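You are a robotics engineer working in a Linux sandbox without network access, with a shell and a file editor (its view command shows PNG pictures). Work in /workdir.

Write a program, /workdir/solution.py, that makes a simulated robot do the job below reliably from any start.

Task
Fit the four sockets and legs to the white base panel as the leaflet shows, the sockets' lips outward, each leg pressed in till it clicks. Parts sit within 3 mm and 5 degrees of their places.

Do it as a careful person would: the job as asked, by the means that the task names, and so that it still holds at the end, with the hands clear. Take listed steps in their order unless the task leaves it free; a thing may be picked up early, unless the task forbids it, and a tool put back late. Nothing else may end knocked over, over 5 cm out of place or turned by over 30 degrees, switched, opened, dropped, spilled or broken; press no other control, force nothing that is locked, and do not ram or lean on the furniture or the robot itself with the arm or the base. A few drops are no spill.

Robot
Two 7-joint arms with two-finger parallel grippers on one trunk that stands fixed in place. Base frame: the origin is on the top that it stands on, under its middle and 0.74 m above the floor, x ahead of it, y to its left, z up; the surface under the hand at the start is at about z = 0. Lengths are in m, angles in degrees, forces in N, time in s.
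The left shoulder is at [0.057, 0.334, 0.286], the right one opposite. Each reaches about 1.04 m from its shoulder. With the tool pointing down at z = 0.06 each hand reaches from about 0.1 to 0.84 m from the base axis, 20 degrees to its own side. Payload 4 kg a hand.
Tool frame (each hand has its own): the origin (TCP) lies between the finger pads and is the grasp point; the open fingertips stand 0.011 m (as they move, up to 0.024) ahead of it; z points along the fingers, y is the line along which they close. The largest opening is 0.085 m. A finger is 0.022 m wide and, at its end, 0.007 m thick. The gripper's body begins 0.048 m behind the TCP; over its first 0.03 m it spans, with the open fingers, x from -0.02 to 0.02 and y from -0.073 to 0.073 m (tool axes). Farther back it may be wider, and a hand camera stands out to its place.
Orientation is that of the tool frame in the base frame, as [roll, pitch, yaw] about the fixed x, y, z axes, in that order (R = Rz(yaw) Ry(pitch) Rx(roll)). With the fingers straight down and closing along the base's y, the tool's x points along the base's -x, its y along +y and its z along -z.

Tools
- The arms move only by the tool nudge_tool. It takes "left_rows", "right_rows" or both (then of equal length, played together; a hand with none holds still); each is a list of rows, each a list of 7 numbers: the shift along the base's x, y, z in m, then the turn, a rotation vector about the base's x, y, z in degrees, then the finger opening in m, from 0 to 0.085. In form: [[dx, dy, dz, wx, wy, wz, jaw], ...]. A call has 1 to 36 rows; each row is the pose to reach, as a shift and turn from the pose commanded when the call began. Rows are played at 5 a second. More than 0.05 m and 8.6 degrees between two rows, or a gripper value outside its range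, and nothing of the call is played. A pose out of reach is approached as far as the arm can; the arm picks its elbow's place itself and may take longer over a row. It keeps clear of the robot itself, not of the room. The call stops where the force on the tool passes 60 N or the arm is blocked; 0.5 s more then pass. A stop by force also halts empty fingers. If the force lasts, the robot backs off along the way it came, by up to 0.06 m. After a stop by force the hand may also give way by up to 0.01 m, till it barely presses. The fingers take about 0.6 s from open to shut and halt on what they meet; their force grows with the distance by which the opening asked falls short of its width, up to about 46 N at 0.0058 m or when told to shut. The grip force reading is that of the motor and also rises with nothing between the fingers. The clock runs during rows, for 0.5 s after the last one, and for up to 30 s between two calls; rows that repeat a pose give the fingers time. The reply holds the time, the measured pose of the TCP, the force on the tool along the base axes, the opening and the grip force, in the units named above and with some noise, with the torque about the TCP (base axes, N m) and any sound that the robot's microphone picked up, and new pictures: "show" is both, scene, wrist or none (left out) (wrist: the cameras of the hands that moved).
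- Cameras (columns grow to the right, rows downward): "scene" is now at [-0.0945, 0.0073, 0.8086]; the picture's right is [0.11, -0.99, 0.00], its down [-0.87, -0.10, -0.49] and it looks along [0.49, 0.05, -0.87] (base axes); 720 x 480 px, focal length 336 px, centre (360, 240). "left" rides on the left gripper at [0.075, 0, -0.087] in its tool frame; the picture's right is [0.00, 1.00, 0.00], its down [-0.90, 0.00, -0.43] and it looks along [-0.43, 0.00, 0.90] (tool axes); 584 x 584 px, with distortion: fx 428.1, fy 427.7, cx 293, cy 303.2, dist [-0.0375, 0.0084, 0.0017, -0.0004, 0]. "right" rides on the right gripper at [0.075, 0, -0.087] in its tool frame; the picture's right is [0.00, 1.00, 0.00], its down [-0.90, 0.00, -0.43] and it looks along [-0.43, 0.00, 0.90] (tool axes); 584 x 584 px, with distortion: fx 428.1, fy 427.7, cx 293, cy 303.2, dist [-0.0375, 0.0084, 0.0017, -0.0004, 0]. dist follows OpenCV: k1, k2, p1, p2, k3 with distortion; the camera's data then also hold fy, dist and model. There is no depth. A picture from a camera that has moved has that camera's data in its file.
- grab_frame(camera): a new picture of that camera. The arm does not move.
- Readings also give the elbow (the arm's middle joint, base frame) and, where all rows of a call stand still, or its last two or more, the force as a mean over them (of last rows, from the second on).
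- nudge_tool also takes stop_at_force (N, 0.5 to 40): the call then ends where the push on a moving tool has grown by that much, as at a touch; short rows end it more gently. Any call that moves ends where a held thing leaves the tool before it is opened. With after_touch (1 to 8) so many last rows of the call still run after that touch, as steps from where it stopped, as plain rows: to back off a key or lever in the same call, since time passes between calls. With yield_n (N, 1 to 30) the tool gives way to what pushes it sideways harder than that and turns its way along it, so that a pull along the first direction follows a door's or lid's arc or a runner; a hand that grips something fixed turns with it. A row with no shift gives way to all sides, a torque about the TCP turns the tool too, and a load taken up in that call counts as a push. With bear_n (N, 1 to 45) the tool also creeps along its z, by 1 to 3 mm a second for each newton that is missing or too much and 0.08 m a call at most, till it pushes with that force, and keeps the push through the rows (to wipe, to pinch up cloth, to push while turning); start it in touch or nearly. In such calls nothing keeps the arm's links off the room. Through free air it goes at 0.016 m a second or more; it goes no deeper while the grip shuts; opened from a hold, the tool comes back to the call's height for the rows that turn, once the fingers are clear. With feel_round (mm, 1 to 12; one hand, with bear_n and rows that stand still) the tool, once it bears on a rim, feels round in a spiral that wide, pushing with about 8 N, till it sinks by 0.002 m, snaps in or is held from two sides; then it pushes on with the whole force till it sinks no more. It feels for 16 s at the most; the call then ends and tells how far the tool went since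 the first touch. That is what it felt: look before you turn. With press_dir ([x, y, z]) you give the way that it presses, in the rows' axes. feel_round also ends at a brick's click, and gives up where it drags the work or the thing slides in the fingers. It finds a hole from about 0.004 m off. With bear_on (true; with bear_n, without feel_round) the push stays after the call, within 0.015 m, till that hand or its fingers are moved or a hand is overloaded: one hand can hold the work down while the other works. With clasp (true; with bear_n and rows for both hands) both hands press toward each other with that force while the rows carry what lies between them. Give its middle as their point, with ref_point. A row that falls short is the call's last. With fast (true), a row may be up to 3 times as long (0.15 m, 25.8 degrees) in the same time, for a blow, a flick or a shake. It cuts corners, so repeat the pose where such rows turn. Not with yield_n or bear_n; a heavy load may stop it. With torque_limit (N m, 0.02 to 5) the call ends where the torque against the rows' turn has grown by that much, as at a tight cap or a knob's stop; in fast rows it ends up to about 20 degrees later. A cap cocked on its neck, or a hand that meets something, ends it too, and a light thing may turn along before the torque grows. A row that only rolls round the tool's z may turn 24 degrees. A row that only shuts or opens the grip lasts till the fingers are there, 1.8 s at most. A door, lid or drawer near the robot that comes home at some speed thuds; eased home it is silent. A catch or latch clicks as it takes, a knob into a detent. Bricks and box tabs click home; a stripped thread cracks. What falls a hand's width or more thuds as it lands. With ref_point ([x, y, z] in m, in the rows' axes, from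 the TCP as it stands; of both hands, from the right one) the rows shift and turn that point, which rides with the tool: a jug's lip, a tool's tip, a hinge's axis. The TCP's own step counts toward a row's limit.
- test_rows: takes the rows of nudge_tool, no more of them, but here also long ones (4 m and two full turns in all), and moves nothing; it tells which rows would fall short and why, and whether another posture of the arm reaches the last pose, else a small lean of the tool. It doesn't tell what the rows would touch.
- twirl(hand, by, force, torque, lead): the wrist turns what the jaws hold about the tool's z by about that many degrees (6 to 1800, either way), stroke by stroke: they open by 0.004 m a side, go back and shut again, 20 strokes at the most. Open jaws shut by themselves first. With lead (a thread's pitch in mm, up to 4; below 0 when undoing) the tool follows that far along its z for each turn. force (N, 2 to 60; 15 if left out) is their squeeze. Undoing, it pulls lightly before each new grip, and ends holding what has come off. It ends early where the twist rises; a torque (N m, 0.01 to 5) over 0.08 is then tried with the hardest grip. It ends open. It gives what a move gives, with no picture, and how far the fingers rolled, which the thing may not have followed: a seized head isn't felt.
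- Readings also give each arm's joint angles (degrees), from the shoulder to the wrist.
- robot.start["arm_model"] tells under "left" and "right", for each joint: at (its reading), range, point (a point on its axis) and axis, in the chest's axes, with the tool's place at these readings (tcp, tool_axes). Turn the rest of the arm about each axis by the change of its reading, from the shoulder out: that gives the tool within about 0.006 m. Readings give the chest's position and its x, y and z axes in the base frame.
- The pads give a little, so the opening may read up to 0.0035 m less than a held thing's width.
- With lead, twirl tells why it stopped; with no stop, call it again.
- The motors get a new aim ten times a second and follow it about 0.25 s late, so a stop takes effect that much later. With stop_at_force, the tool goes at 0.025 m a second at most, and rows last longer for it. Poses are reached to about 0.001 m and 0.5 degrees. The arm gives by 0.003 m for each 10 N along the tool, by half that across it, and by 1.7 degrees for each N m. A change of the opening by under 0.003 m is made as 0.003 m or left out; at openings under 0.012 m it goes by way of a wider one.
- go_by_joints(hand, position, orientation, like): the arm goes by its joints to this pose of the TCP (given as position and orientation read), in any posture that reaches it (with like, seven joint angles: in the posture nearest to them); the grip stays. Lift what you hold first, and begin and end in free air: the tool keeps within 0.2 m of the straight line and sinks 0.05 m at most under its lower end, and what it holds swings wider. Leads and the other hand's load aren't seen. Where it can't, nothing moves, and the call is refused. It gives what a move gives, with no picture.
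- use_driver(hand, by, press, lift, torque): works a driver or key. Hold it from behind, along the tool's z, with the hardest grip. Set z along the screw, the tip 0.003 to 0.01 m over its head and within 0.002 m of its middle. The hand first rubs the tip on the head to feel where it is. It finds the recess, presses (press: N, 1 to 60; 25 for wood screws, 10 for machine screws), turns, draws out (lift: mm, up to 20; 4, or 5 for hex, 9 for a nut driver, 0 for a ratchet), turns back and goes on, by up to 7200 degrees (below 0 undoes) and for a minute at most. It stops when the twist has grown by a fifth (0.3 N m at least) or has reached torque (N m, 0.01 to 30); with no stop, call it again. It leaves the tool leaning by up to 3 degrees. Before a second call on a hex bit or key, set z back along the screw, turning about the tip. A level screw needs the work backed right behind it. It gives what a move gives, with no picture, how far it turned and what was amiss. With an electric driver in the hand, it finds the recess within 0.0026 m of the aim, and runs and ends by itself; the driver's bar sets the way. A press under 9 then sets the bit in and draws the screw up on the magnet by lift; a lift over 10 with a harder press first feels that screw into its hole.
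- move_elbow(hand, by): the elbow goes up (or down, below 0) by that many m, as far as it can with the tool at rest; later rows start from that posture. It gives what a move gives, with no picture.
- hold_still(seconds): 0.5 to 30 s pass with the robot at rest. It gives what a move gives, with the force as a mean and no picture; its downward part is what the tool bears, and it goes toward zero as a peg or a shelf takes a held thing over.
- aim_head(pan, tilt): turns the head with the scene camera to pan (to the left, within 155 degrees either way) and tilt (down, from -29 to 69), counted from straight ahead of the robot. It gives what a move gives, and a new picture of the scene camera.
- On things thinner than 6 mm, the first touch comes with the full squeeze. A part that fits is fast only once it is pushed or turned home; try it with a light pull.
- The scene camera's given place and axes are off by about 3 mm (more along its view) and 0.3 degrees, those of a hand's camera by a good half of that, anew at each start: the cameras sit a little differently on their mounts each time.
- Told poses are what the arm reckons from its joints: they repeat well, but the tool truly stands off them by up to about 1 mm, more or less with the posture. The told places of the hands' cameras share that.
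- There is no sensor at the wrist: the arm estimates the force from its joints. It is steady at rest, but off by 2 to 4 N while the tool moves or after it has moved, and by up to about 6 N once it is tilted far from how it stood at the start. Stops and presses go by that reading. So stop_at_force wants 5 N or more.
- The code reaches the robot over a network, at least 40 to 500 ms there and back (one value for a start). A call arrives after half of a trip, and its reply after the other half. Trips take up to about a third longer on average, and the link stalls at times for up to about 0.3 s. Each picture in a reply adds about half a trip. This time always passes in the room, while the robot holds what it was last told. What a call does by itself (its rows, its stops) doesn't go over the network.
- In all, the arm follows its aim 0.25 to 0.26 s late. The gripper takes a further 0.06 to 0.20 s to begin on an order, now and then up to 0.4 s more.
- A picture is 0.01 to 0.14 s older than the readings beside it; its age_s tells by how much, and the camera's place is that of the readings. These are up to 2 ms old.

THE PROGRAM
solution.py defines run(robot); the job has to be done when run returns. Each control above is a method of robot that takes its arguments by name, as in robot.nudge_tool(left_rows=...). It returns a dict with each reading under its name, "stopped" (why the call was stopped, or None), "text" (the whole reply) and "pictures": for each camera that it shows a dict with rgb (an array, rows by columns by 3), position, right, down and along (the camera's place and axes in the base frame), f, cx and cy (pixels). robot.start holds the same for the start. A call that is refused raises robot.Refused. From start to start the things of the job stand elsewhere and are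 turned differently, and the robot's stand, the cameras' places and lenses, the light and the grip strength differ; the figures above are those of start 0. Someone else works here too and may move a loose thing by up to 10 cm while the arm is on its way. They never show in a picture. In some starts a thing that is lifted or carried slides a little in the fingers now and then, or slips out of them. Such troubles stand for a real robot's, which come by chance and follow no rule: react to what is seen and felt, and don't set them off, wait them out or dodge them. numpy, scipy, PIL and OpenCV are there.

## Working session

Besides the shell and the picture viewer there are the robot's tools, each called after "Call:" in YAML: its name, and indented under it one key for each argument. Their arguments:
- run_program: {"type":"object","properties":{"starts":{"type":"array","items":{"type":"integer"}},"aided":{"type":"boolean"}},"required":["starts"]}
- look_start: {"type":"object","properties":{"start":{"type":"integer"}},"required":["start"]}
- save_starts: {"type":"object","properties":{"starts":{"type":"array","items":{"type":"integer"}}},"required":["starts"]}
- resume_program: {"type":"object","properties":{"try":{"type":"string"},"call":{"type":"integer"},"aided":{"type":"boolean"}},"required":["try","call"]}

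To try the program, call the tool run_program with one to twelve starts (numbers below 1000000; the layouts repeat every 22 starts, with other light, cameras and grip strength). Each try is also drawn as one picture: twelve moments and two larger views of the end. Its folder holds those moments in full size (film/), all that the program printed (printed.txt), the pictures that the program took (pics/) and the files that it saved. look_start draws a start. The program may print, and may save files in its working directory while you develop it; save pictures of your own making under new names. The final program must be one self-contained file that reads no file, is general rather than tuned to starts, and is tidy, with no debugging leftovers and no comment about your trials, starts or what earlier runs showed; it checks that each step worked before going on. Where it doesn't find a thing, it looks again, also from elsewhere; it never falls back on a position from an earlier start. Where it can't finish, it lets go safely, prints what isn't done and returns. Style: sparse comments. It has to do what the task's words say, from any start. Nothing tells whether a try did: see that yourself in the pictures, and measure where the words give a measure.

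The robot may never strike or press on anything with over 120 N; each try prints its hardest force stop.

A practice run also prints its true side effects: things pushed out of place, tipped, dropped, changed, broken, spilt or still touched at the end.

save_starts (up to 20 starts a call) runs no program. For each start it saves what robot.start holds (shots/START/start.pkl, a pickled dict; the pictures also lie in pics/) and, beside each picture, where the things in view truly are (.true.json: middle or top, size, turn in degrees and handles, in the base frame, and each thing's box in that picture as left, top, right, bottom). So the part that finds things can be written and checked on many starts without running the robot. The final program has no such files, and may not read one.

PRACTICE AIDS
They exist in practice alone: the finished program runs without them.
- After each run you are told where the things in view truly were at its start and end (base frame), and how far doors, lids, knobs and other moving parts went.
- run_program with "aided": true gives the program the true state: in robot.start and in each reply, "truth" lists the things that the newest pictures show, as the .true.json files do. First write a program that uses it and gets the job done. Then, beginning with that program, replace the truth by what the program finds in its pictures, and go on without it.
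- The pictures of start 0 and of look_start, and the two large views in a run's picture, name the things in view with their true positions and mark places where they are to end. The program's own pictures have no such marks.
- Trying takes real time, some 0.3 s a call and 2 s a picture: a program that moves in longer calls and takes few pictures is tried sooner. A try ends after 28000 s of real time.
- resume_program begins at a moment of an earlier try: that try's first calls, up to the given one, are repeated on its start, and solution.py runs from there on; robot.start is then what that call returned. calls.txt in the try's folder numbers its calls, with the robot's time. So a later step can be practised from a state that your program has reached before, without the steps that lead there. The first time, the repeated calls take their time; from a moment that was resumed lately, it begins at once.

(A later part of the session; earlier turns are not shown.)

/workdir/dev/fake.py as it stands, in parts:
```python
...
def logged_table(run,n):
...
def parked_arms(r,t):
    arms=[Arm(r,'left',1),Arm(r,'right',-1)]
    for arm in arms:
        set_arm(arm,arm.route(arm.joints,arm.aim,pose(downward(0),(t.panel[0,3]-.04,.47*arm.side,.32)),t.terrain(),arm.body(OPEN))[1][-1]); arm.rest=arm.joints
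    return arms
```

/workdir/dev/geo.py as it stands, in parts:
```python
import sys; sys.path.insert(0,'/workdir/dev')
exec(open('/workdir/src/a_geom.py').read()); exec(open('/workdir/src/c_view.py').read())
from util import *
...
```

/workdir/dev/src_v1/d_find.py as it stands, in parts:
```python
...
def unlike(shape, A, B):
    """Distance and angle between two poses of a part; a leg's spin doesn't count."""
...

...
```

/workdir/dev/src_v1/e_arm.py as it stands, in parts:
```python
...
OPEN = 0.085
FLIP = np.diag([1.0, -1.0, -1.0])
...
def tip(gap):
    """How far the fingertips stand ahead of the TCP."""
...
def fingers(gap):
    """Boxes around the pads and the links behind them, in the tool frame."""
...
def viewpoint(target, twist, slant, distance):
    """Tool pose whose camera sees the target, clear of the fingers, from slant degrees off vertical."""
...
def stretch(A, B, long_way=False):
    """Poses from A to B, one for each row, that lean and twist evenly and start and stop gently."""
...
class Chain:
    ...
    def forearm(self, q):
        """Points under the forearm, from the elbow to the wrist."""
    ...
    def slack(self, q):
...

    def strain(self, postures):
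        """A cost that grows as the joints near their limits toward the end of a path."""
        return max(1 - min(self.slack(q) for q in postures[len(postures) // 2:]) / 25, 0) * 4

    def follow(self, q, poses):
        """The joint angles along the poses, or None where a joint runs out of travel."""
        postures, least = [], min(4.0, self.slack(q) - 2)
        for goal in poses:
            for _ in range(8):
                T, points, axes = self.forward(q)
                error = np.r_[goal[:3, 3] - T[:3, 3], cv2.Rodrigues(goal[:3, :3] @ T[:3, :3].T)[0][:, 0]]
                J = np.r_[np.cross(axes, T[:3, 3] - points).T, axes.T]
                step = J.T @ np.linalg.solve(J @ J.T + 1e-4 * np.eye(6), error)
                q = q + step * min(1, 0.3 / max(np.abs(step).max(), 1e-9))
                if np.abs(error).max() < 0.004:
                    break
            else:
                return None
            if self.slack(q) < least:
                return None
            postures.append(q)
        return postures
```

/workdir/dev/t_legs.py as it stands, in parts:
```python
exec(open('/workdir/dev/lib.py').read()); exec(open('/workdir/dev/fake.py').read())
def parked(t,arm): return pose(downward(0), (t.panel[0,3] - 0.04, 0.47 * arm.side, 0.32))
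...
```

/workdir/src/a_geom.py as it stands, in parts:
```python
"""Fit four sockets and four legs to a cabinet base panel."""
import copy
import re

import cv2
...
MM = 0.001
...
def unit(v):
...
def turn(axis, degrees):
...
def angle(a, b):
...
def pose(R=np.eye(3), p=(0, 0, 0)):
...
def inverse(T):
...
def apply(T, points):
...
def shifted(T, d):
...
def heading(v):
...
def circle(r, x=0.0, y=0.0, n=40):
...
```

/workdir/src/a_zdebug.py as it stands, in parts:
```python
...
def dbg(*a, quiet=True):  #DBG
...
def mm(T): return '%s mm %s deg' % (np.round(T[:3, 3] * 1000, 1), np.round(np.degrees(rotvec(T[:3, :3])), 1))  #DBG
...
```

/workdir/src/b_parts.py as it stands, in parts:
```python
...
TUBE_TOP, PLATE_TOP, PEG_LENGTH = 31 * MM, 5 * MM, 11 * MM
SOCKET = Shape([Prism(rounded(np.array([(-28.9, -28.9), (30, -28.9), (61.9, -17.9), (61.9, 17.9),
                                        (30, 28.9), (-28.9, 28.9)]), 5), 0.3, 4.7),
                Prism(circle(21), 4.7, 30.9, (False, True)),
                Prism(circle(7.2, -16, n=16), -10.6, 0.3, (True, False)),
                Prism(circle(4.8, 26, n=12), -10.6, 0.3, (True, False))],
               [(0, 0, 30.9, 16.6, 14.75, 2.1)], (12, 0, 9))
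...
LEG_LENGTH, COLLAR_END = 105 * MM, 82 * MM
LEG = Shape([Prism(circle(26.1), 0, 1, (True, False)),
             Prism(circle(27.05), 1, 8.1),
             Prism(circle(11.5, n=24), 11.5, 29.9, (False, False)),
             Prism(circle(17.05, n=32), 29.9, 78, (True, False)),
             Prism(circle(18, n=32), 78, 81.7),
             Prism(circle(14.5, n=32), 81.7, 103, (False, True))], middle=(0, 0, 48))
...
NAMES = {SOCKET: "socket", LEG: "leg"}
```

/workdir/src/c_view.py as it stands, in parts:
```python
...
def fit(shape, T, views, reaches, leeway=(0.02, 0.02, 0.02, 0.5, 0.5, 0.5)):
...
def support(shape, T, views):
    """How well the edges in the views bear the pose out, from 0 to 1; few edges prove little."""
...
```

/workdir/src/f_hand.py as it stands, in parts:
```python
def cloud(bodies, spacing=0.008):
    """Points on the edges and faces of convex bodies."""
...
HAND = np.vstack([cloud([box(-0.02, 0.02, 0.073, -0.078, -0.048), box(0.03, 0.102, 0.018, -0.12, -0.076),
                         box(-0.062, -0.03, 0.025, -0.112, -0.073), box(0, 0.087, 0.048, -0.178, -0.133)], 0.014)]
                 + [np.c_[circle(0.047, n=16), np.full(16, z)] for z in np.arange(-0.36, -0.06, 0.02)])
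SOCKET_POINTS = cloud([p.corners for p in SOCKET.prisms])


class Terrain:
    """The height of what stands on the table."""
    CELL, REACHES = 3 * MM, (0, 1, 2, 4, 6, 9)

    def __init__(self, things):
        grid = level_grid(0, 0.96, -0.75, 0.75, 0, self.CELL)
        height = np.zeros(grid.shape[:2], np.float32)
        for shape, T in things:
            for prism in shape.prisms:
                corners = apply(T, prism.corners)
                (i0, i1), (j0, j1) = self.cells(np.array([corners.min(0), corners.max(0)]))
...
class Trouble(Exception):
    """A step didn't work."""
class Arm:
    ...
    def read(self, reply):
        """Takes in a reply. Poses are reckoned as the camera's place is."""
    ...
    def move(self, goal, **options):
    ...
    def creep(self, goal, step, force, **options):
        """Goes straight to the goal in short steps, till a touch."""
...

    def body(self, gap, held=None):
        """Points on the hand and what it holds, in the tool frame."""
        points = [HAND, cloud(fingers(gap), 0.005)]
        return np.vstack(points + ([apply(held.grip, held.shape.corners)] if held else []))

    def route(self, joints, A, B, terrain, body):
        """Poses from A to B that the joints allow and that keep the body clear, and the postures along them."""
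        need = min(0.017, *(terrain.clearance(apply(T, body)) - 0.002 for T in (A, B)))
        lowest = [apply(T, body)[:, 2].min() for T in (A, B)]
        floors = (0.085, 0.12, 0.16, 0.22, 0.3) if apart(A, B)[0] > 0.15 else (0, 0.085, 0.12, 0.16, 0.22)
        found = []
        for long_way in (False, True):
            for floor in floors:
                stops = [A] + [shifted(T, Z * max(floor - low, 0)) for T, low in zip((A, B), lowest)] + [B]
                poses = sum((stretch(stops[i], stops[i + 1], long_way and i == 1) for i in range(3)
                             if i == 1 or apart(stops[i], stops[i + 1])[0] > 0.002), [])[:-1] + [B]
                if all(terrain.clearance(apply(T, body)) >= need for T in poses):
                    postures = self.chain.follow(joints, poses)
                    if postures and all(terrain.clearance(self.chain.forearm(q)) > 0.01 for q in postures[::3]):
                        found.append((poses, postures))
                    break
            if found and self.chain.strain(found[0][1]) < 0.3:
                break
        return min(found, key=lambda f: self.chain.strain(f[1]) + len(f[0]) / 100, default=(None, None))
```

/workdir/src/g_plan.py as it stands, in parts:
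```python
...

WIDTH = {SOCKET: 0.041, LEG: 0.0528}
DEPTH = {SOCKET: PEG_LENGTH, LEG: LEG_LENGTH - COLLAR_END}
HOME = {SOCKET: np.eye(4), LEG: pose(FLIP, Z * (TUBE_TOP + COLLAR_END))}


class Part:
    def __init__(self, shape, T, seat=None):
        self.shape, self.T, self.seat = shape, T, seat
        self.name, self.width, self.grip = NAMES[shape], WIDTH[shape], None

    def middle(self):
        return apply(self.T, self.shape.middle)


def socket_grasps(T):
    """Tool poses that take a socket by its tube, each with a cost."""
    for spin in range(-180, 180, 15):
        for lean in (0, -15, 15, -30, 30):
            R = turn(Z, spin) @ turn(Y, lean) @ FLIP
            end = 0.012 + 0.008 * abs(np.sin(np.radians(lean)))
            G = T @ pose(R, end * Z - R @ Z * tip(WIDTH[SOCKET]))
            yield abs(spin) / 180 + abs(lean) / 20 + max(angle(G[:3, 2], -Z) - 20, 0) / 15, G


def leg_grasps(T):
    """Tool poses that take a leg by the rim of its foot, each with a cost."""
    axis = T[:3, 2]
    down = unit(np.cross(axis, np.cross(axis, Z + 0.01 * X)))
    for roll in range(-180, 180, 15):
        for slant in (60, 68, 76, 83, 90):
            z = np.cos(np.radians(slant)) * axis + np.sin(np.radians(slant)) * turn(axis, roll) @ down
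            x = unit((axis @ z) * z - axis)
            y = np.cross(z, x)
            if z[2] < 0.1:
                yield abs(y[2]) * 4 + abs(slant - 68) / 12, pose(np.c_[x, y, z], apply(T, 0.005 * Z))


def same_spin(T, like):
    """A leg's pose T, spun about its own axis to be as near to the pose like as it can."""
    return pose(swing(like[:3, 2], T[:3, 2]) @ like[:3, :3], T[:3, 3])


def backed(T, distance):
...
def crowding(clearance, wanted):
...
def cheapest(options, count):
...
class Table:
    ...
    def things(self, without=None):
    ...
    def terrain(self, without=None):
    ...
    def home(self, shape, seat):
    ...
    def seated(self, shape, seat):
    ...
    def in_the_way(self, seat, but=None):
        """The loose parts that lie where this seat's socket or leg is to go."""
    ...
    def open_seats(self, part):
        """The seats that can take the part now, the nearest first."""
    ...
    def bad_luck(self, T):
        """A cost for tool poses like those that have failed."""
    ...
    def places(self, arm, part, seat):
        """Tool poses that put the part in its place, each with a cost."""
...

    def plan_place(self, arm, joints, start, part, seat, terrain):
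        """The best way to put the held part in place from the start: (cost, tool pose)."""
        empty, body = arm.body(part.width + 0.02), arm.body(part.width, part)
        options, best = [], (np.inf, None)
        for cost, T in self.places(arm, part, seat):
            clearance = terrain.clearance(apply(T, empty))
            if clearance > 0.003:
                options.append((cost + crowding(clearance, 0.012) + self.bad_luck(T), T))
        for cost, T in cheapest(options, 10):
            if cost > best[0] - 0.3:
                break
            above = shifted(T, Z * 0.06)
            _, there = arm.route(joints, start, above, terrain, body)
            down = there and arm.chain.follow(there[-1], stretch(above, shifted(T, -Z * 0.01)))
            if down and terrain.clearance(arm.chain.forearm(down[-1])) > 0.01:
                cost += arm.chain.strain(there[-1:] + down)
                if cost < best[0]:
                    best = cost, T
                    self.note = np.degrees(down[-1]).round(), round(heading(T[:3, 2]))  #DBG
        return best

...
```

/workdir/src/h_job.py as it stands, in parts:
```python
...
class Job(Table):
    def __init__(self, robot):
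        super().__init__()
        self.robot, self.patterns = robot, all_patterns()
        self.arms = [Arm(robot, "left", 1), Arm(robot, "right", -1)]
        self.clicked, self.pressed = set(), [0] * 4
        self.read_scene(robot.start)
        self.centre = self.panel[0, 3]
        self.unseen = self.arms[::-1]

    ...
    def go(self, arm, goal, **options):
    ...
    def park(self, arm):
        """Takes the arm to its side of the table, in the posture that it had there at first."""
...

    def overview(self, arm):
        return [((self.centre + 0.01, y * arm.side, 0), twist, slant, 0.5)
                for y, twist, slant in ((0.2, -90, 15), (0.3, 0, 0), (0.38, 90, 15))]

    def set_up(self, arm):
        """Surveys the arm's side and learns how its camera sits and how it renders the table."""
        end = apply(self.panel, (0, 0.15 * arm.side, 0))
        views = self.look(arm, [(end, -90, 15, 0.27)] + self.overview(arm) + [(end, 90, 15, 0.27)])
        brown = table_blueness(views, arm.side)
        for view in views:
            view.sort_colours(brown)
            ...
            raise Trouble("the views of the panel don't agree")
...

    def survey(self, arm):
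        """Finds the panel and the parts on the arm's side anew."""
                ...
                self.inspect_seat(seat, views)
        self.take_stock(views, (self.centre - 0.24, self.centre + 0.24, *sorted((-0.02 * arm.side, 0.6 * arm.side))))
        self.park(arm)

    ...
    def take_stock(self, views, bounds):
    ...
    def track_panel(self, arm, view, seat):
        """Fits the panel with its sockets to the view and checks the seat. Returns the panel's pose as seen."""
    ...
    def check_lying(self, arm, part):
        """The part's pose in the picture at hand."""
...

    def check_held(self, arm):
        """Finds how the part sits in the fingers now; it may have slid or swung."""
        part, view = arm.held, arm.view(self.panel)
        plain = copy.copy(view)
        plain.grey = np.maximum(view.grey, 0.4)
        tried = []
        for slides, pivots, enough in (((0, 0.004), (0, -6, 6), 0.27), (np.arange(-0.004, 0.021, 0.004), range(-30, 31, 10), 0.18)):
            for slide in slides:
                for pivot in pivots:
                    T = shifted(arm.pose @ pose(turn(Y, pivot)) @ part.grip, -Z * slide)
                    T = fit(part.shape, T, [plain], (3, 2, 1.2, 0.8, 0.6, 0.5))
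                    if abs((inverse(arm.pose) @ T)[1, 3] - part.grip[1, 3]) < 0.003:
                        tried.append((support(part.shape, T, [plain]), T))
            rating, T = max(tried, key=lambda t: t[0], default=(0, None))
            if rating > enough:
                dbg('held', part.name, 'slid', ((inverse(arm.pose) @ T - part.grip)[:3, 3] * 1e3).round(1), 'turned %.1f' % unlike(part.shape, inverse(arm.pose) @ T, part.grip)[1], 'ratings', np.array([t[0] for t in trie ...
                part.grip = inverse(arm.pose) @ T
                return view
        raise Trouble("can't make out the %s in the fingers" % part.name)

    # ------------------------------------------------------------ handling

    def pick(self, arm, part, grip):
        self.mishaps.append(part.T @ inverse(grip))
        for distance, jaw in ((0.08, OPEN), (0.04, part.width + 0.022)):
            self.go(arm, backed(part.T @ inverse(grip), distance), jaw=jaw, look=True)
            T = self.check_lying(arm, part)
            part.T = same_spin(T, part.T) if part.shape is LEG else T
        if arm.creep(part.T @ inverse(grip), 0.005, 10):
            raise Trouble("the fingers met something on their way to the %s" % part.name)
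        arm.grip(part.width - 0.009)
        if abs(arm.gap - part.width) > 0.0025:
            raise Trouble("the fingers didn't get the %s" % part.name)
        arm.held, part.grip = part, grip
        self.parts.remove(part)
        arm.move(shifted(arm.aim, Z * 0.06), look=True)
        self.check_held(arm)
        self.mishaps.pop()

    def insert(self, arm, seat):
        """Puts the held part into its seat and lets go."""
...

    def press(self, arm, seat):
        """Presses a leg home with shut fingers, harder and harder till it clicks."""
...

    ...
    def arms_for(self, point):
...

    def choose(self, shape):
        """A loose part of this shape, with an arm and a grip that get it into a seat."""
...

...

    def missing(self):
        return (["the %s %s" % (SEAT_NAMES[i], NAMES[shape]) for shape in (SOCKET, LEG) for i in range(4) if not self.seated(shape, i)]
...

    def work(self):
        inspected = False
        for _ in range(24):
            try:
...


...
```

```bash
cd /workdir && python3 - <<'E'
s=open('src/e_arm.py').read()
a=s.index('    def strain(self'); b=s.index('    def follow(self')
s=s[:a]+'''    def strain(self, postures):
        """A cost that grows as the joints near their limits toward the end of a path."""
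        return max(1 - min(self.slack(q) for q in postures[len(postures) // 2:]) / 20, 0) * 3

    def awkward(self, T):
        """A cost for tool poses that put the wrist very near the shoulder or very far from it."""
        wrist = T[:3, 3] - T[:3, 2] * np.linalg.norm(self.tool[:3, 3] - self.points[5])
        distance = np.linalg.norm(wrist - self.points[1])
        return max(0.3 - distance, distance - 0.7, 0) * 50 if 0.26 < distance < 0.733 else np.inf

'''+s[b:]
open('src/e_arm.py','w').write(s)

s=open('src/f_hand.py').read()
s=s.replace('''    def body(self, gap, held=None):
        """Points on the hand and what it holds, in the tool frame."""
        points = [HAND, cloud(fingers(gap), 0.005)]
        return np.vstack(points + ([apply(held.grip, held.shape.corners)] if held else []))

''','')
s=s.replace('''SOCKET_POINTS = cloud([p.corners for p in SOCKET.prisms])

''','''SOCKET_POINTS = cloud([p.corners for p in SOCKET.prisms])


@functools.lru_cache(None)
def empty_hand(gap):
    return np.vstack([HAND, cloud(fingers(gap), 0.005)])


def hand_points(gap, held=None):
    """Points on the hand and what it holds, in the tool frame."""
    return np.vstack([empty_hand(round(gap, 3))] + ([apply(held.grip, held.shape.corners)] if held else []))

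''')
s=s.replace('''                    if postures and all(terrain.clearance(self.chain.forearm(q)) > 0.01 for q in postures[::3]):
''','''                    if postures and all(self.has_room(q, terrain) for q in postures[::-3]):
''')
s=s.replace('''    def route(self, joints, A, B, terrain, body):
        """Poses from A to B that the joints allow and that keep the body clear, and the postures along them."""
''','''    def has_room(self, joints, terrain):
        """Whether the forearm is clear of the table, and well away from where the other arm parks."""
        points = self.chain.forearm(joints)
        return terrain.clearance(points) > 0.01 and (points[:, 1] * self.side).min() > -0.3

    def route(self, joints, A, B, terrain, body):
        """Poses from A to B that the joints allow and that keep the body clear, and the postures along them."""
        if B[1, 3] * self.side < -0.25:
            return None, None
''')
open('src/f_hand.py','w').write(s)
s=open('src/a_geom.py').read().replace('import copy\n','import copy\nimport functools\n')
open('src/a_geom.py','w').write(s)

s=open('src/g_plan.py').read()
a=s.index('WIDTH = {'); b=s.index('def same_spin')
s=s[:a]+'''DEPTH = {SOCKET: PEG_LENGTH, LEG: LEG_LENGTH - COLLAR_END}
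HOME = {SOCKET: np.eye(4), LEG: pose(FLIP, Z * (TUBE_TOP + COLLAR_END))}
TUBE, PLATE, FOOT, SHAFT = 0.041, 0.057, 0.0528, 0.033
PITCHES = np.arange(-68, 43, 2)


class Part:
    """A socket or a leg: where it lies, and its pose in the tool and the fingers' gap once it is taken."""

    def __init__(self, shape, T, seat=None):
        self.shape, self.name, self.T, self.seat = shape, NAMES[shape], T, seat
        self.grip, self.width, self.misses = None, None, 0

    def middle(self):
        return apply(self.T, self.shape.middle)


def pitched(twist, pitch):
    """Fingers down and then pitched; above 0 the camera's side goes down."""
    return turn(Z, twist) @ turn(Y, pitch) @ FLIP


def grasp(spin, lean, point, depth, width):
    """The tool pose, in an upright part's frame, whose fingertips reach past the point by the depth."""
    R = pitched(spin, lean)
    return pose(R, point + R @ Z * (depth - tip(width)))


def socket_grasps():
    for lean in range(-90, 91, 15):
        height = 0.012 + 0.01 * np.cos(np.radians(lean)) + 0.011 * abs(np.sin(np.radians(lean)))
        for spin in range(-180, 180, 15):
            yield abs(spin) / 240 + abs(lean) / 20, -45 <= lean <= 30, grasp(spin, lean, height * Z, 0.01, TUBE), TUBE
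    for lean in range(-180, 180, 10):
        for spin in (0, 180):
            yield 2, False, grasp(spin, lean, [0.003, 0, 0.0025], 0.012, PLATE), PLATE


def leg_grasps():
    holds = [(0.4, 0.005, 0.02, FOOT), (1, 0.005, 0.012, FOOT)] + [(0, z, 0.011, SHAFT) for z in (0.043, 0.053, 0.063)]
    for cost, z, depth, width in holds:
        for slant in (45, 60, 68, 76, 83, 90, 105, 120, 135, -45, -68, -90, -112, -135):
            for spin in range(0, 360, 15):
                G = pose(FLIP) @ grasp(spin, -slant, -z * Z, depth, width)
                yield cost + min(abs(slant - 68) / 12, 2.5), 60 <= slant <= 90, G, width


def lie(shape, R):
    """A cost for letting go of a part turned so: a socket should be upright and a leg level."""
    if shape is LEG:
        return abs(90 - angle(R[:, 2], Z)) / 20
    return angle(R[:, 2], Z) / 20 + 0.5 * R[2, 0]


@functools.lru_cache(None)
def grasps_of(shape):
    """Those grasps in which only the pads meet the part: (cost, whether fit for seating, tool pose, gap)."""
    def free(G, width):
        points = np.vstack([hand_points(width + 0.004), hand_points(width + 0.022) - 0.02 * Z])
        points = apply(G, points[points[:, 2] > -0.13])
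        points = points[np.linalg.norm(points - shape.middle, axis=1) < 0.06]
        return all(prism.depth(points).max() < -0.0005 for prism in shape.prisms)

    return [g for g in (socket_grasps if shape is SOCKET else leg_grasps)() if free(*g[2:])]


def best_pitch(shape, grip):
    return min((lie(shape, pitched(0, pitch) @ grip[:3, :3]) + abs(pitch) / 200, pitch) for pitch in PITCHES)


'''+s[b:]
a=s.index('    def plan_place(self')
s=s[:a]+'''    def spots(self, arm, part):
        """Tool poses that lay the part down in the middle of the panel, each with a cost."""
        cost, pitch = best_pitch(part.shape, part.grip)
        loose = Terrain(self.things(part))
        for x, y in [(x, y) for x in (0, -0.05, 0.05) for y in (0, -0.06, 0.06)]:
            spot = apply(self.panel, (x, y, 0))
            room = loose.clearance(spot + np.c_[np.r_[circle(0.05), circle(0.025)], np.zeros(80)])
            for twist in range(-180, 180, 30):
                T = pose(pitched(twist, pitch))
                points, hand = apply(T @ part.grip, part.shape.corners), apply(T, hand_points(part.width + 0.02))
                height = -min(points[:, 2].min(), hand[:, 2].min() - 0.006)
                T = shifted(T, spot + Z * height - apply(T @ part.grip, part.shape.middle) * [1, 1, 0])
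                turned = angle((T @ part.grip)[:3, 2], -X) / 90 if part.shape is LEG else 0
                if room > 0:
                    yield cost + turned + crowding(room, 0.02) + np.hypot(x, y) * 5, T

    def plan_delivery(self, arm, joints, start, part, tools, terrain):
        """The best of the tool poses to which the held part can be brought from the start: (cost, pose)."""
        empty, body = hand_points(part.width + 0.02), hand_points(part.width, part)
        options, best = [], (np.inf, None)
        for cost, T in tools:
            clearance = terrain.clearance(apply(T, empty))
            if clearance > 0.003:
                options.append((cost + crowding(clearance, 0.012) + self.bad_luck(T) + arm.chain.awkward(T), T))
        for cost, T in cheapest(options, 10):
            if cost >= best[0] - 0.3:
                break
            above = shifted(T, Z * 0.06)
            _, there = arm.route(joints, start, above, terrain, body)
            down = there and arm.chain.follow(there[-1], stretch(above, shifted(T, -Z * 0.01)))
            if down and arm.has_room(down[-1], terrain):
                cost += arm.chain.strain(there[-1:] + down)
                if cost < best[0]:
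                    best = cost, T
                    self.note = np.degrees(down[-1]).round(), round(heading(T[:3, 2]))  #DBG
        return best

    def plan_grasp(self, arm, part, seat):
        """The best way to take the part to the seat or, with none, to lay it down better: (cost, grip, gap)."""
        if part.shape is LEG:
            part.T = part.T @ pose(turn(Z, heading(Z @ part.T[:3, :3])))
        everything, others = self.terrain(), self.terrain(part)
        options, best = [], (np.inf, None, None)
        for cost, seats, tool, width in grasps_of(part.shape):
            G = part.T @ tool
            tilt = angle(G[:3, 2], -Z)
            if tilt < 80 and (seats or seat is None):
                cost = cost if seat is not None else cost / 5 + best_pitch(part.shape, inverse(tool))[0]
                cost += max(tilt - 25, 0) / 30 + abs(G[2, 1]) * (4 if part.shape is LEG else 1) + self.bad_luck(G)
                cost += max(arm.chain.awkward(G), arm.chain.awkward(backed(G, HOVER)))
                clearance = min(others.clearance(apply(backed(G, d), hand_points(width + 0.022))) for d in (0, 0.015, 0.04))
                if clearance > -0.002:
                    options.append((cost + crowding(clearance, 0.008), G, width))
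        for cost, G, width in cheapest(options, 40):
            if cost >= best[0] - 0.5:
                break
            hover, lifted = backed(G, HOVER), shifted(G, Z * 0.06)
            _, there = arm.route(arm.joints, arm.aim, hover, everything, hand_points(OPEN))
            postures = there and arm.chain.follow(there[-1], stretch(hover, G) + stretch(G, lifted))
            if postures and arm.has_room(postures[len(postures) // 2], everything):
                part.grip, part.width = inverse(G) @ part.T, width
                tools = self.spots(arm, part) if seat is None else self.places(arm, part, seat)
                cost += arm.chain.strain(there[-1:] + postures)
                cost += self.plan_delivery(arm, postures[-1], lifted, part, tools, others)[0]
                if cost < best[0]:
                    best = cost, part.grip, width
                    self.notes = 'tilt %.0f' % angle(G[:3, 2], -Z), width, np.degrees(there[-1]).round(), self.note  #DBG
        return best
'''
s=s.replace("PITCHES = np","HOVER = 0.08\nPITCHES = np")
s=s.replace('''        cost, pitch = best_pitch(part.shape, part.grip)
        loose''','''        pitch = best_pitch(part.shape, part.grip)[1]
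        loose''').replace("yield cost + turned + crowding","yield turned + crowding").replace("def spots(self, arm, part)","def spots(self, part)").replace("self.spots(arm, part)","self.spots(part)")
open('src/g_plan.py','w').write(s)

s=open('src/h_job.py').read()
s=s.replace('arm.body(','hand_points(')
s=s.replace('''        self.clicked, self.pressed = set(), [0] * 4
''','''        self.clicked, self.pressed = set(), [0] * 4
        self.surveys, self.searches, self.thorough = 0, 0, False
''')
a=s.index('    def overview(self'); b=s.index('    def set_up(self')
s=s[:a]+'''    def overview(self, arm):
        """Sights of the arm's side; they differ a little from one survey to the next."""
        sights = [(0.01, 0.2, -90, 15, 0.5), (0.01, 0.3, 0, 0, 0.5), (0.01, 0.38, 90, 15, 0.5)]
        if self.thorough:
            sights += [(0.12, 0.45, 60, -10, 0.42), (-0.2, 0.42, 20, 25, 0.45), (-0.15, 0.15, -30, 20, 0.4), (0.1, 0.08, -70, 0, 0.4)]
        change = (0, 0, 15, -15, 8, -8)[self.surveys % 6]
        return [((self.centre + x, y * arm.side, 0), twist + change, slant, distance) for x, y, twist, slant, distance in sights]

'''+s[b:]
s=s.replace('''        self.take_stock(views, (self.centre - 0.24, self.centre + 0.24, *sorted((-0.02 * arm.side, 0.6 * arm.side))))
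''','''        nearest = 0.08 if self.thorough else self.centre - 0.24
        self.take_stock(views, (nearest, self.centre + 0.24, *sorted((-0.02 * arm.side, 0.6 * arm.side))))
        self.surveys += 1
''')
a=s.index('    def check_held(self'); b=s.index('    def insert(self')
s=s[:a]+'''    def check_held(self, arm):
        """Finds how the part sits in the fingers now; it may have slid or swung."""
        part, view = arm.held, arm.view(self.panel)
        plain = copy.copy(view)
        plain.grey = np.maximum(view.grey, 0.4)

        def tried(starts, reaches):
            fits = [fit(part.shape, T, [plain], reaches) for T in starts]
            between = [T for T in fits if abs((inverse(arm.pose) @ T)[1, 3] - part.grip[1, 3]) < 0.004]
            return sorted(((support(part.shape, T, [plain]), T) for T in between), key=lambda t: -t[0])

        def moved(x, z, pivot):
            return arm.pose @ pose(turn(Y, pivot), (x * MM, 0, z * MM)) @ part.grip

        fine = (3, 2, 1.2, 0.8, 0.6, 0.5)
        fits = tried([shifted(moved(0, 0, pivot), -Z * slide) for pivot in (0, -6, 6) for slide in (0, 0.004)], fine)
        if not fits or fits[0][0] < 0.3:
            starts = [moved(x, z, pivot) for x in range(-18, 7, 6) for z in range(-3, 22, 6) for pivot in range(-60, 61, 12)]
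            fits = tried([T for _, T in fits[:1] + tried(starts, (4, 3, 1.5))[:10]], fine)
            dbg('wide search')  #DBG
        if not fits or fits[0][0] < 0.2:
            part.misses += 1
            raise Trouble("can't make out the %s in the fingers" % part.name)
        T = fits[0][1]
        grip = same_spin(inverse(arm.pose) @ T, part.grip) if part.shape is LEG else inverse(arm.pose) @ T
        dbg('held', part.name, 'slid', ((grip - part.grip)[:3, 3] * 1e3).round(1), 'turned %.1f' % unlike(part.shape, grip, part.grip)[1], 'ratings', np.array([t[0] for t in fits[:6]]).round(2))  #DBG
        part.grip = grip
        if part.shape is LEG and angle(T[:3, 2], T[:3, 3] - view.T[:3, 3]) < 14:
            part.misses += 2
        return view

    # ------------------------------------------------------------ handling

    def pick(self, arm, part, grip, width):
        self.mishaps.append(part.T @ inverse(grip))
        for distance, jaw in ((HOVER, OPEN), (0.04, width + 0.022)):
            self.go(arm, backed(part.T @ inverse(grip), distance), jaw=jaw, look=True)
            T = self.check_lying(arm, part)
            part.T = same_spin(T, part.T) if part.shape is LEG else T
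        if arm.creep(part.T @ inverse(grip), 0.005, 10):
            raise Trouble("the fingers met something on their way to the %s" % part.name)
        arm.grip(width - 0.009)
        if abs(arm.gap - width) > 0.0025:
            raise Trouble("the fingers didn't get the %s" % part.name)
        self.mishaps.pop()
        self.parts.remove(part)
        arm.held, part.grip, part.width = part, grip, width
        arm.move(shifted(arm.aim, Z * 0.06), look=True)
        self.check_held(arm)

    def let_go(self, arm, **options):
        width, arm.held = arm.held.width, None
        arm.grip(width + 0.02)
        arm.move(backed(arm.aim, 0.07), jaw=OPEN, **options)

    def lay_down(self, arm):
        """Lays the held part on the panel, to be taken up anew."""
        part = arm.held
        _, tool = self.plan_delivery(arm, arm.joints, arm.aim, part, self.spots(part), self.terrain())
        if tool is None:
            raise Trouble("no room to lay the %s down" % part.name)
        dbg('== lay down', part.name, mm(tool @ part.grip))  #DBG
        self.go(arm, shifted(tool, Z * 0.06))
        arm.creep(tool, 0.003, 8)
        self.let_go(arm)
        self.unseen = [arm] + [other for other in self.arms if other is not arm]

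    def deliver(self, arm):
        """Puts the held part into a seat or, where it is held too badly for that, lays it down."""
        part = arm.held
        for seat in self.open_seats(part) if part.misses < 2 and part.width != PLATE else ():
            _, tool = self.plan_delivery(arm, arm.joints, arm.aim, part, self.places(arm, part, seat), self.terrain())
            if tool is not None:
                return self.insert(arm, seat, tool)
        self.lay_down(arm)

'''+s[b:]
a=s.index('    def insert(self'); b=s.index('    def press(self')
s=s[:a]+'''    def insert(self, arm, seat, tool):
        """Puts the held part into the seat, by about this tool pose, and lets go."""
        part, depth = arm.held, DEPTH[arm.held.shape]
        place = inverse(self.panel) @ tool @ part.grip
        if part.shape is SOCKET:
            sight = shifted(tool, unit(tool[:3, 0] * [1, 1, 0]) * -0.06 + Z * 0.05)
        else:
            sight = viewpoint(apply(self.home(SOCKET, seat), 0.02 * Z), heading(tool[:3, 2]), -38, 0.3)
        part.misses += 1
        self.go(arm, sight, look=True)
        place = self.track_panel(arm, self.check_held(arm), seat) @ place

        def above(height):
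            if part.misses > 2:
                raise Trouble("the %s has swung round in the fingers" % part.name)
            return shifted(place, Z * height) @ inverse(part.grip)

        self.go(arm, above(depth + 0.012), look=True)
        self.check_held(arm)
        arm.move(above(depth + 0.005))
        clicks = arm.clicks
        arm.creep(above(-0.004), 0.0015, 10, look=True)
        self.check_held(arm)
        height = (arm.pose @ part.grip)[2, 3] - place[2, 3]
        dbg('%s %d height %.1f' % (part.name, seat, height * 1000))  #DBG
        if height > depth / 3:
            raise Trouble("the %s didn't go in" % part.name)
        part.T, part.seat = self.home(part.shape, seat), seat
        self.parts.append(part)
        if arm.clicks > clicks and part.shape is LEG:
            self.clicked.add(seat)
        self.let_go(arm, look=True)
        distance, turned = unlike(part.shape, self.check_lying(arm, part), part.T)
        if distance > 0.005 or turned > 5:
            raise Trouble("the %s doesn't sit right" % part.name)
        if part.shape is LEG and seat not in self.clicked:
            self.press(arm, seat)

'''+s[b:]
a=s.index('    def choose(self'); b=s.index('    def missing(self')
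s=s[:a]+'''    def loose(self, shape):
        return [p for p in self.parts if p.shape is shape and p.seat is None]

    def best_of(self, choices):
        """Of the choices, each (cost, arm, part, seat), the best that can be done: (arm, part, seat, grip, gap)."""
        best = np.inf, None
        for cost, arm, part, seat in cheapest(choices, 16):
            if cost + 2 > best[0]:
                break
            effort, grip, width = self.plan_grasp(arm, part, seat)
            dbg('plan', arm.name, part.name, part.middle(), seat, 'cost %.2f + %.2f' % (cost, effort), self.notes if grip is not None else '')  #DBG
            if cost + effort < best[0]:
                best = cost + effort, (arm, part, seat, grip, width)
        return best[1]

    def choose(self, shape):
        """A part to seat or, failing that, one to lay down better or out of the way."""
        choices, hindrances = [], self.loose(shape)
        for seat in range(4):
            target = self.home(shape, seat)[:3, 3]
            if not self.seated(shape, seat):
                hindrances += self.in_the_way(seat)
            for part in self.loose(shape):
                if seat in self.open_seats(part):
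                    for rank, arm in enumerate(self.arms_for(part.middle() + 0.5 * target)):
                        choices.append((np.linalg.norm(target - part.middle()) * 5 + 2 * rank, arm, part, seat))
        return self.best_of(choices) or self.best_of([(2 * rank, arm, part, None) for part in dict.fromkeys(hindrances)
                                                      for rank, arm in enumerate(self.arms_for(part.middle()))])

    def advance(self):
        """Does the next step. Tells whether there was one."""
        for self.busy in self.arms:
            self.park(self.busy)
        while self.unseen:
            self.busy = self.unseen[0]
            self.survey(self.busy)
            self.unseen.pop(0)
        self.thorough = False
        for self.busy in self.arms:
            if self.busy.held:
                self.deliver(self.busy)
                return True
        for seat in range(4):
            if self.seated(LEG, seat) and seat not in self.clicked and self.pressed[seat] < 2:
                self.busy = self.arms_for(self.home(LEG, seat)[:3, 3])[0]
                self.press(self.busy, seat)
                return True
        for shape in (SOCKET, LEG):
            if all(self.seated(shape, seat) for seat in range(4)):
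                continue
            choice = self.choose(shape)
            if choice:
                self.busy, part, seat, grip, width = choice
                dbg('== step', self.busy.name, part.name, part.middle(), seat, mm(grip), width)  #DBG
                self.pick(self.busy, part, grip, width)
                (self.lay_down if seat is None else self.deliver)(self.busy)
                return True
            if self.searches < 3:
                self.searches, self.thorough, self.unseen = self.searches + 1, True, list(self.arms)
                return True
        return False

'''+s[b:]
s=s.replace("for _ in range(24):","for _ in range(40):")
open('src/h_job.py','w').write(s)
s=open('dev/fake.py').read().replace('arm.body(','hand_points('); open('dev/fake.py','w').write(s)
E
dev/build.sh; cat > /tmp/a.py <<'E'
exec(open('/workdir/dev/lib.py').read()); exec(open('/workdir/dev/fake.py').read())
t0=time.time()
from collections import Counter
for sh,gen in ((SOCKET,socket_grasps),(LEG,leg_grasps)):
    print(len(list(gen())),len(grasps_of(sh)),time.time()-t0)
    print(sorted(Counter((g[3],round(angle(g[2][:3,2],-Z if sh is SOCKET else Z))) for g in grasps_of(sh)).items()))
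r,t=logged_table('015_start5',5); L,R=parked_arms(r,t)
for p in t.parts:
    if p.shape is SOCKET:
        a=L if p.middle()[1]>0 else R
        for seat in t.open_seats(p)[:2]:
            t0=time.time(); c,g,w=t.plan_grasp(a,p,seat); print(p.middle(),seat,'%.2f'%c,t.notes[:2],'%.1fs'%(time.time()-t0))
t0=time.time(); c,g,w=t.plan_grasp(a,p,None); print(c,t.notes,time.time()-t0)
E
python3 /tmp/a.py
```

```text
1528 solution.py
384 350 0.14002656936645508
[((0.041, 0), 24), ((0.041, 15), 48), ((0.041, 30), 48), ((0.041, 45), 48), ((0.041, 60), 48), ((0.041, 75), 48), ((0.041, 90), 20), ((0.057, 0), 2), ((0.057, 10), 4), ((0.057, 20), 4), ((0.057, 30), 4), ((0.057, 40), 4), ((0.057, 50), 4), ((0.057, 60), 4), ((0.057, 70), 2), ((0.057, 80), 4), ((0.057, 90), 2), ((0.057, 100), 4), ((0.057, 110), 2), ((0.057, 120), 4), ((0.057, 130), 4), ((0.057, 140), 4), ((0.057, 150), 4), ((0.057, 160), 4), ((0.057, 170), 4), ((0.057, 180), 2)]
1680 1560 0.8780670166015625
[((0.033, 45), 48), ((0.033, 60), 72), ((0.033, 68), 144), ((0.033, 76), 72), ((0.033, 83), 72), ((0.033, 90), 144), ((0.033, 105), 72), ((0.033, 112), 72), ((0.033, 120), 72), ((0.033, 135), 144), ((0.0528, 45), 96), ((0.0528, 60), 48), ((0.0528, 68), 96), ((0.0528, 76), 48), ((0.0528, 83), 48), ((0.0528, 90), 96), ((0.0528, 105), 48), ((0.0528, 112), 48), ((0.0528, 120), 48), ((0.0528, 135), 72)]
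[ 0.407 -0.325  0.034] 2 0.50 ('tilt 0', 0.041) 0.1s
[ 0.407 -0.325  0.034] 3 0.50 ('tilt 0', 0.041) 0.1s
[ 0.321 -0.411  0.02 ] 2 6.14 ('tilt 51', 0.041) 1.1s
[ 0.321 -0.411  0.02 ] 3 3.01 ('tilt 7', 0.041) 0.5s
[0.359 0.354 0.033] 0 1.29 ('tilt 23', 0.041) 0.4s
[0.359 0.354 0.033] 1 1.29 ('tilt 23', 0.041) 0.4s
[0.405 0.472 0.021] 0 0.39 ('tilt 23', 0.041) 0.1s
[0.405 0.472 0.021] 1 0.39 ('tilt 23', 0.041) 0.1s
0.39153796105397676 ('tilt 23', 0.041, array([-27.,  41.,   9.,  89., -13.,  73., -13.]), (array([ 17.,  55., -43.,  84.,  42.,  57., 109.]), 0)) 0.8434789180755615
```

```bash
cd /workdir && ls && wc -l src/*.py solution.py && ls runs | tail -20
```

```text
__pycache__
dev
pics
runs
shots
solution.py
src
start0
v
   185 src/a_geom.py
    17 src/a_zdebug.py
    36 src/b_parts.py
   177 src/c_view.py
   204 src/d_find.py
   110 src/e_arm.py
   178 src/f_hand.py
   210 src/g_plan.py
   411 src/h_job.py
  1528 solution.py
  3056 total
009_start21
009_start3
009_start6
009_start8
009_start9
010_start0
011_start0
012_start0
013_start0
014_start0
015_start1
015_start10
015_start2
015_start3
015_start4
015_start5
015_start6
015_start7
015_start8
015_start9
```

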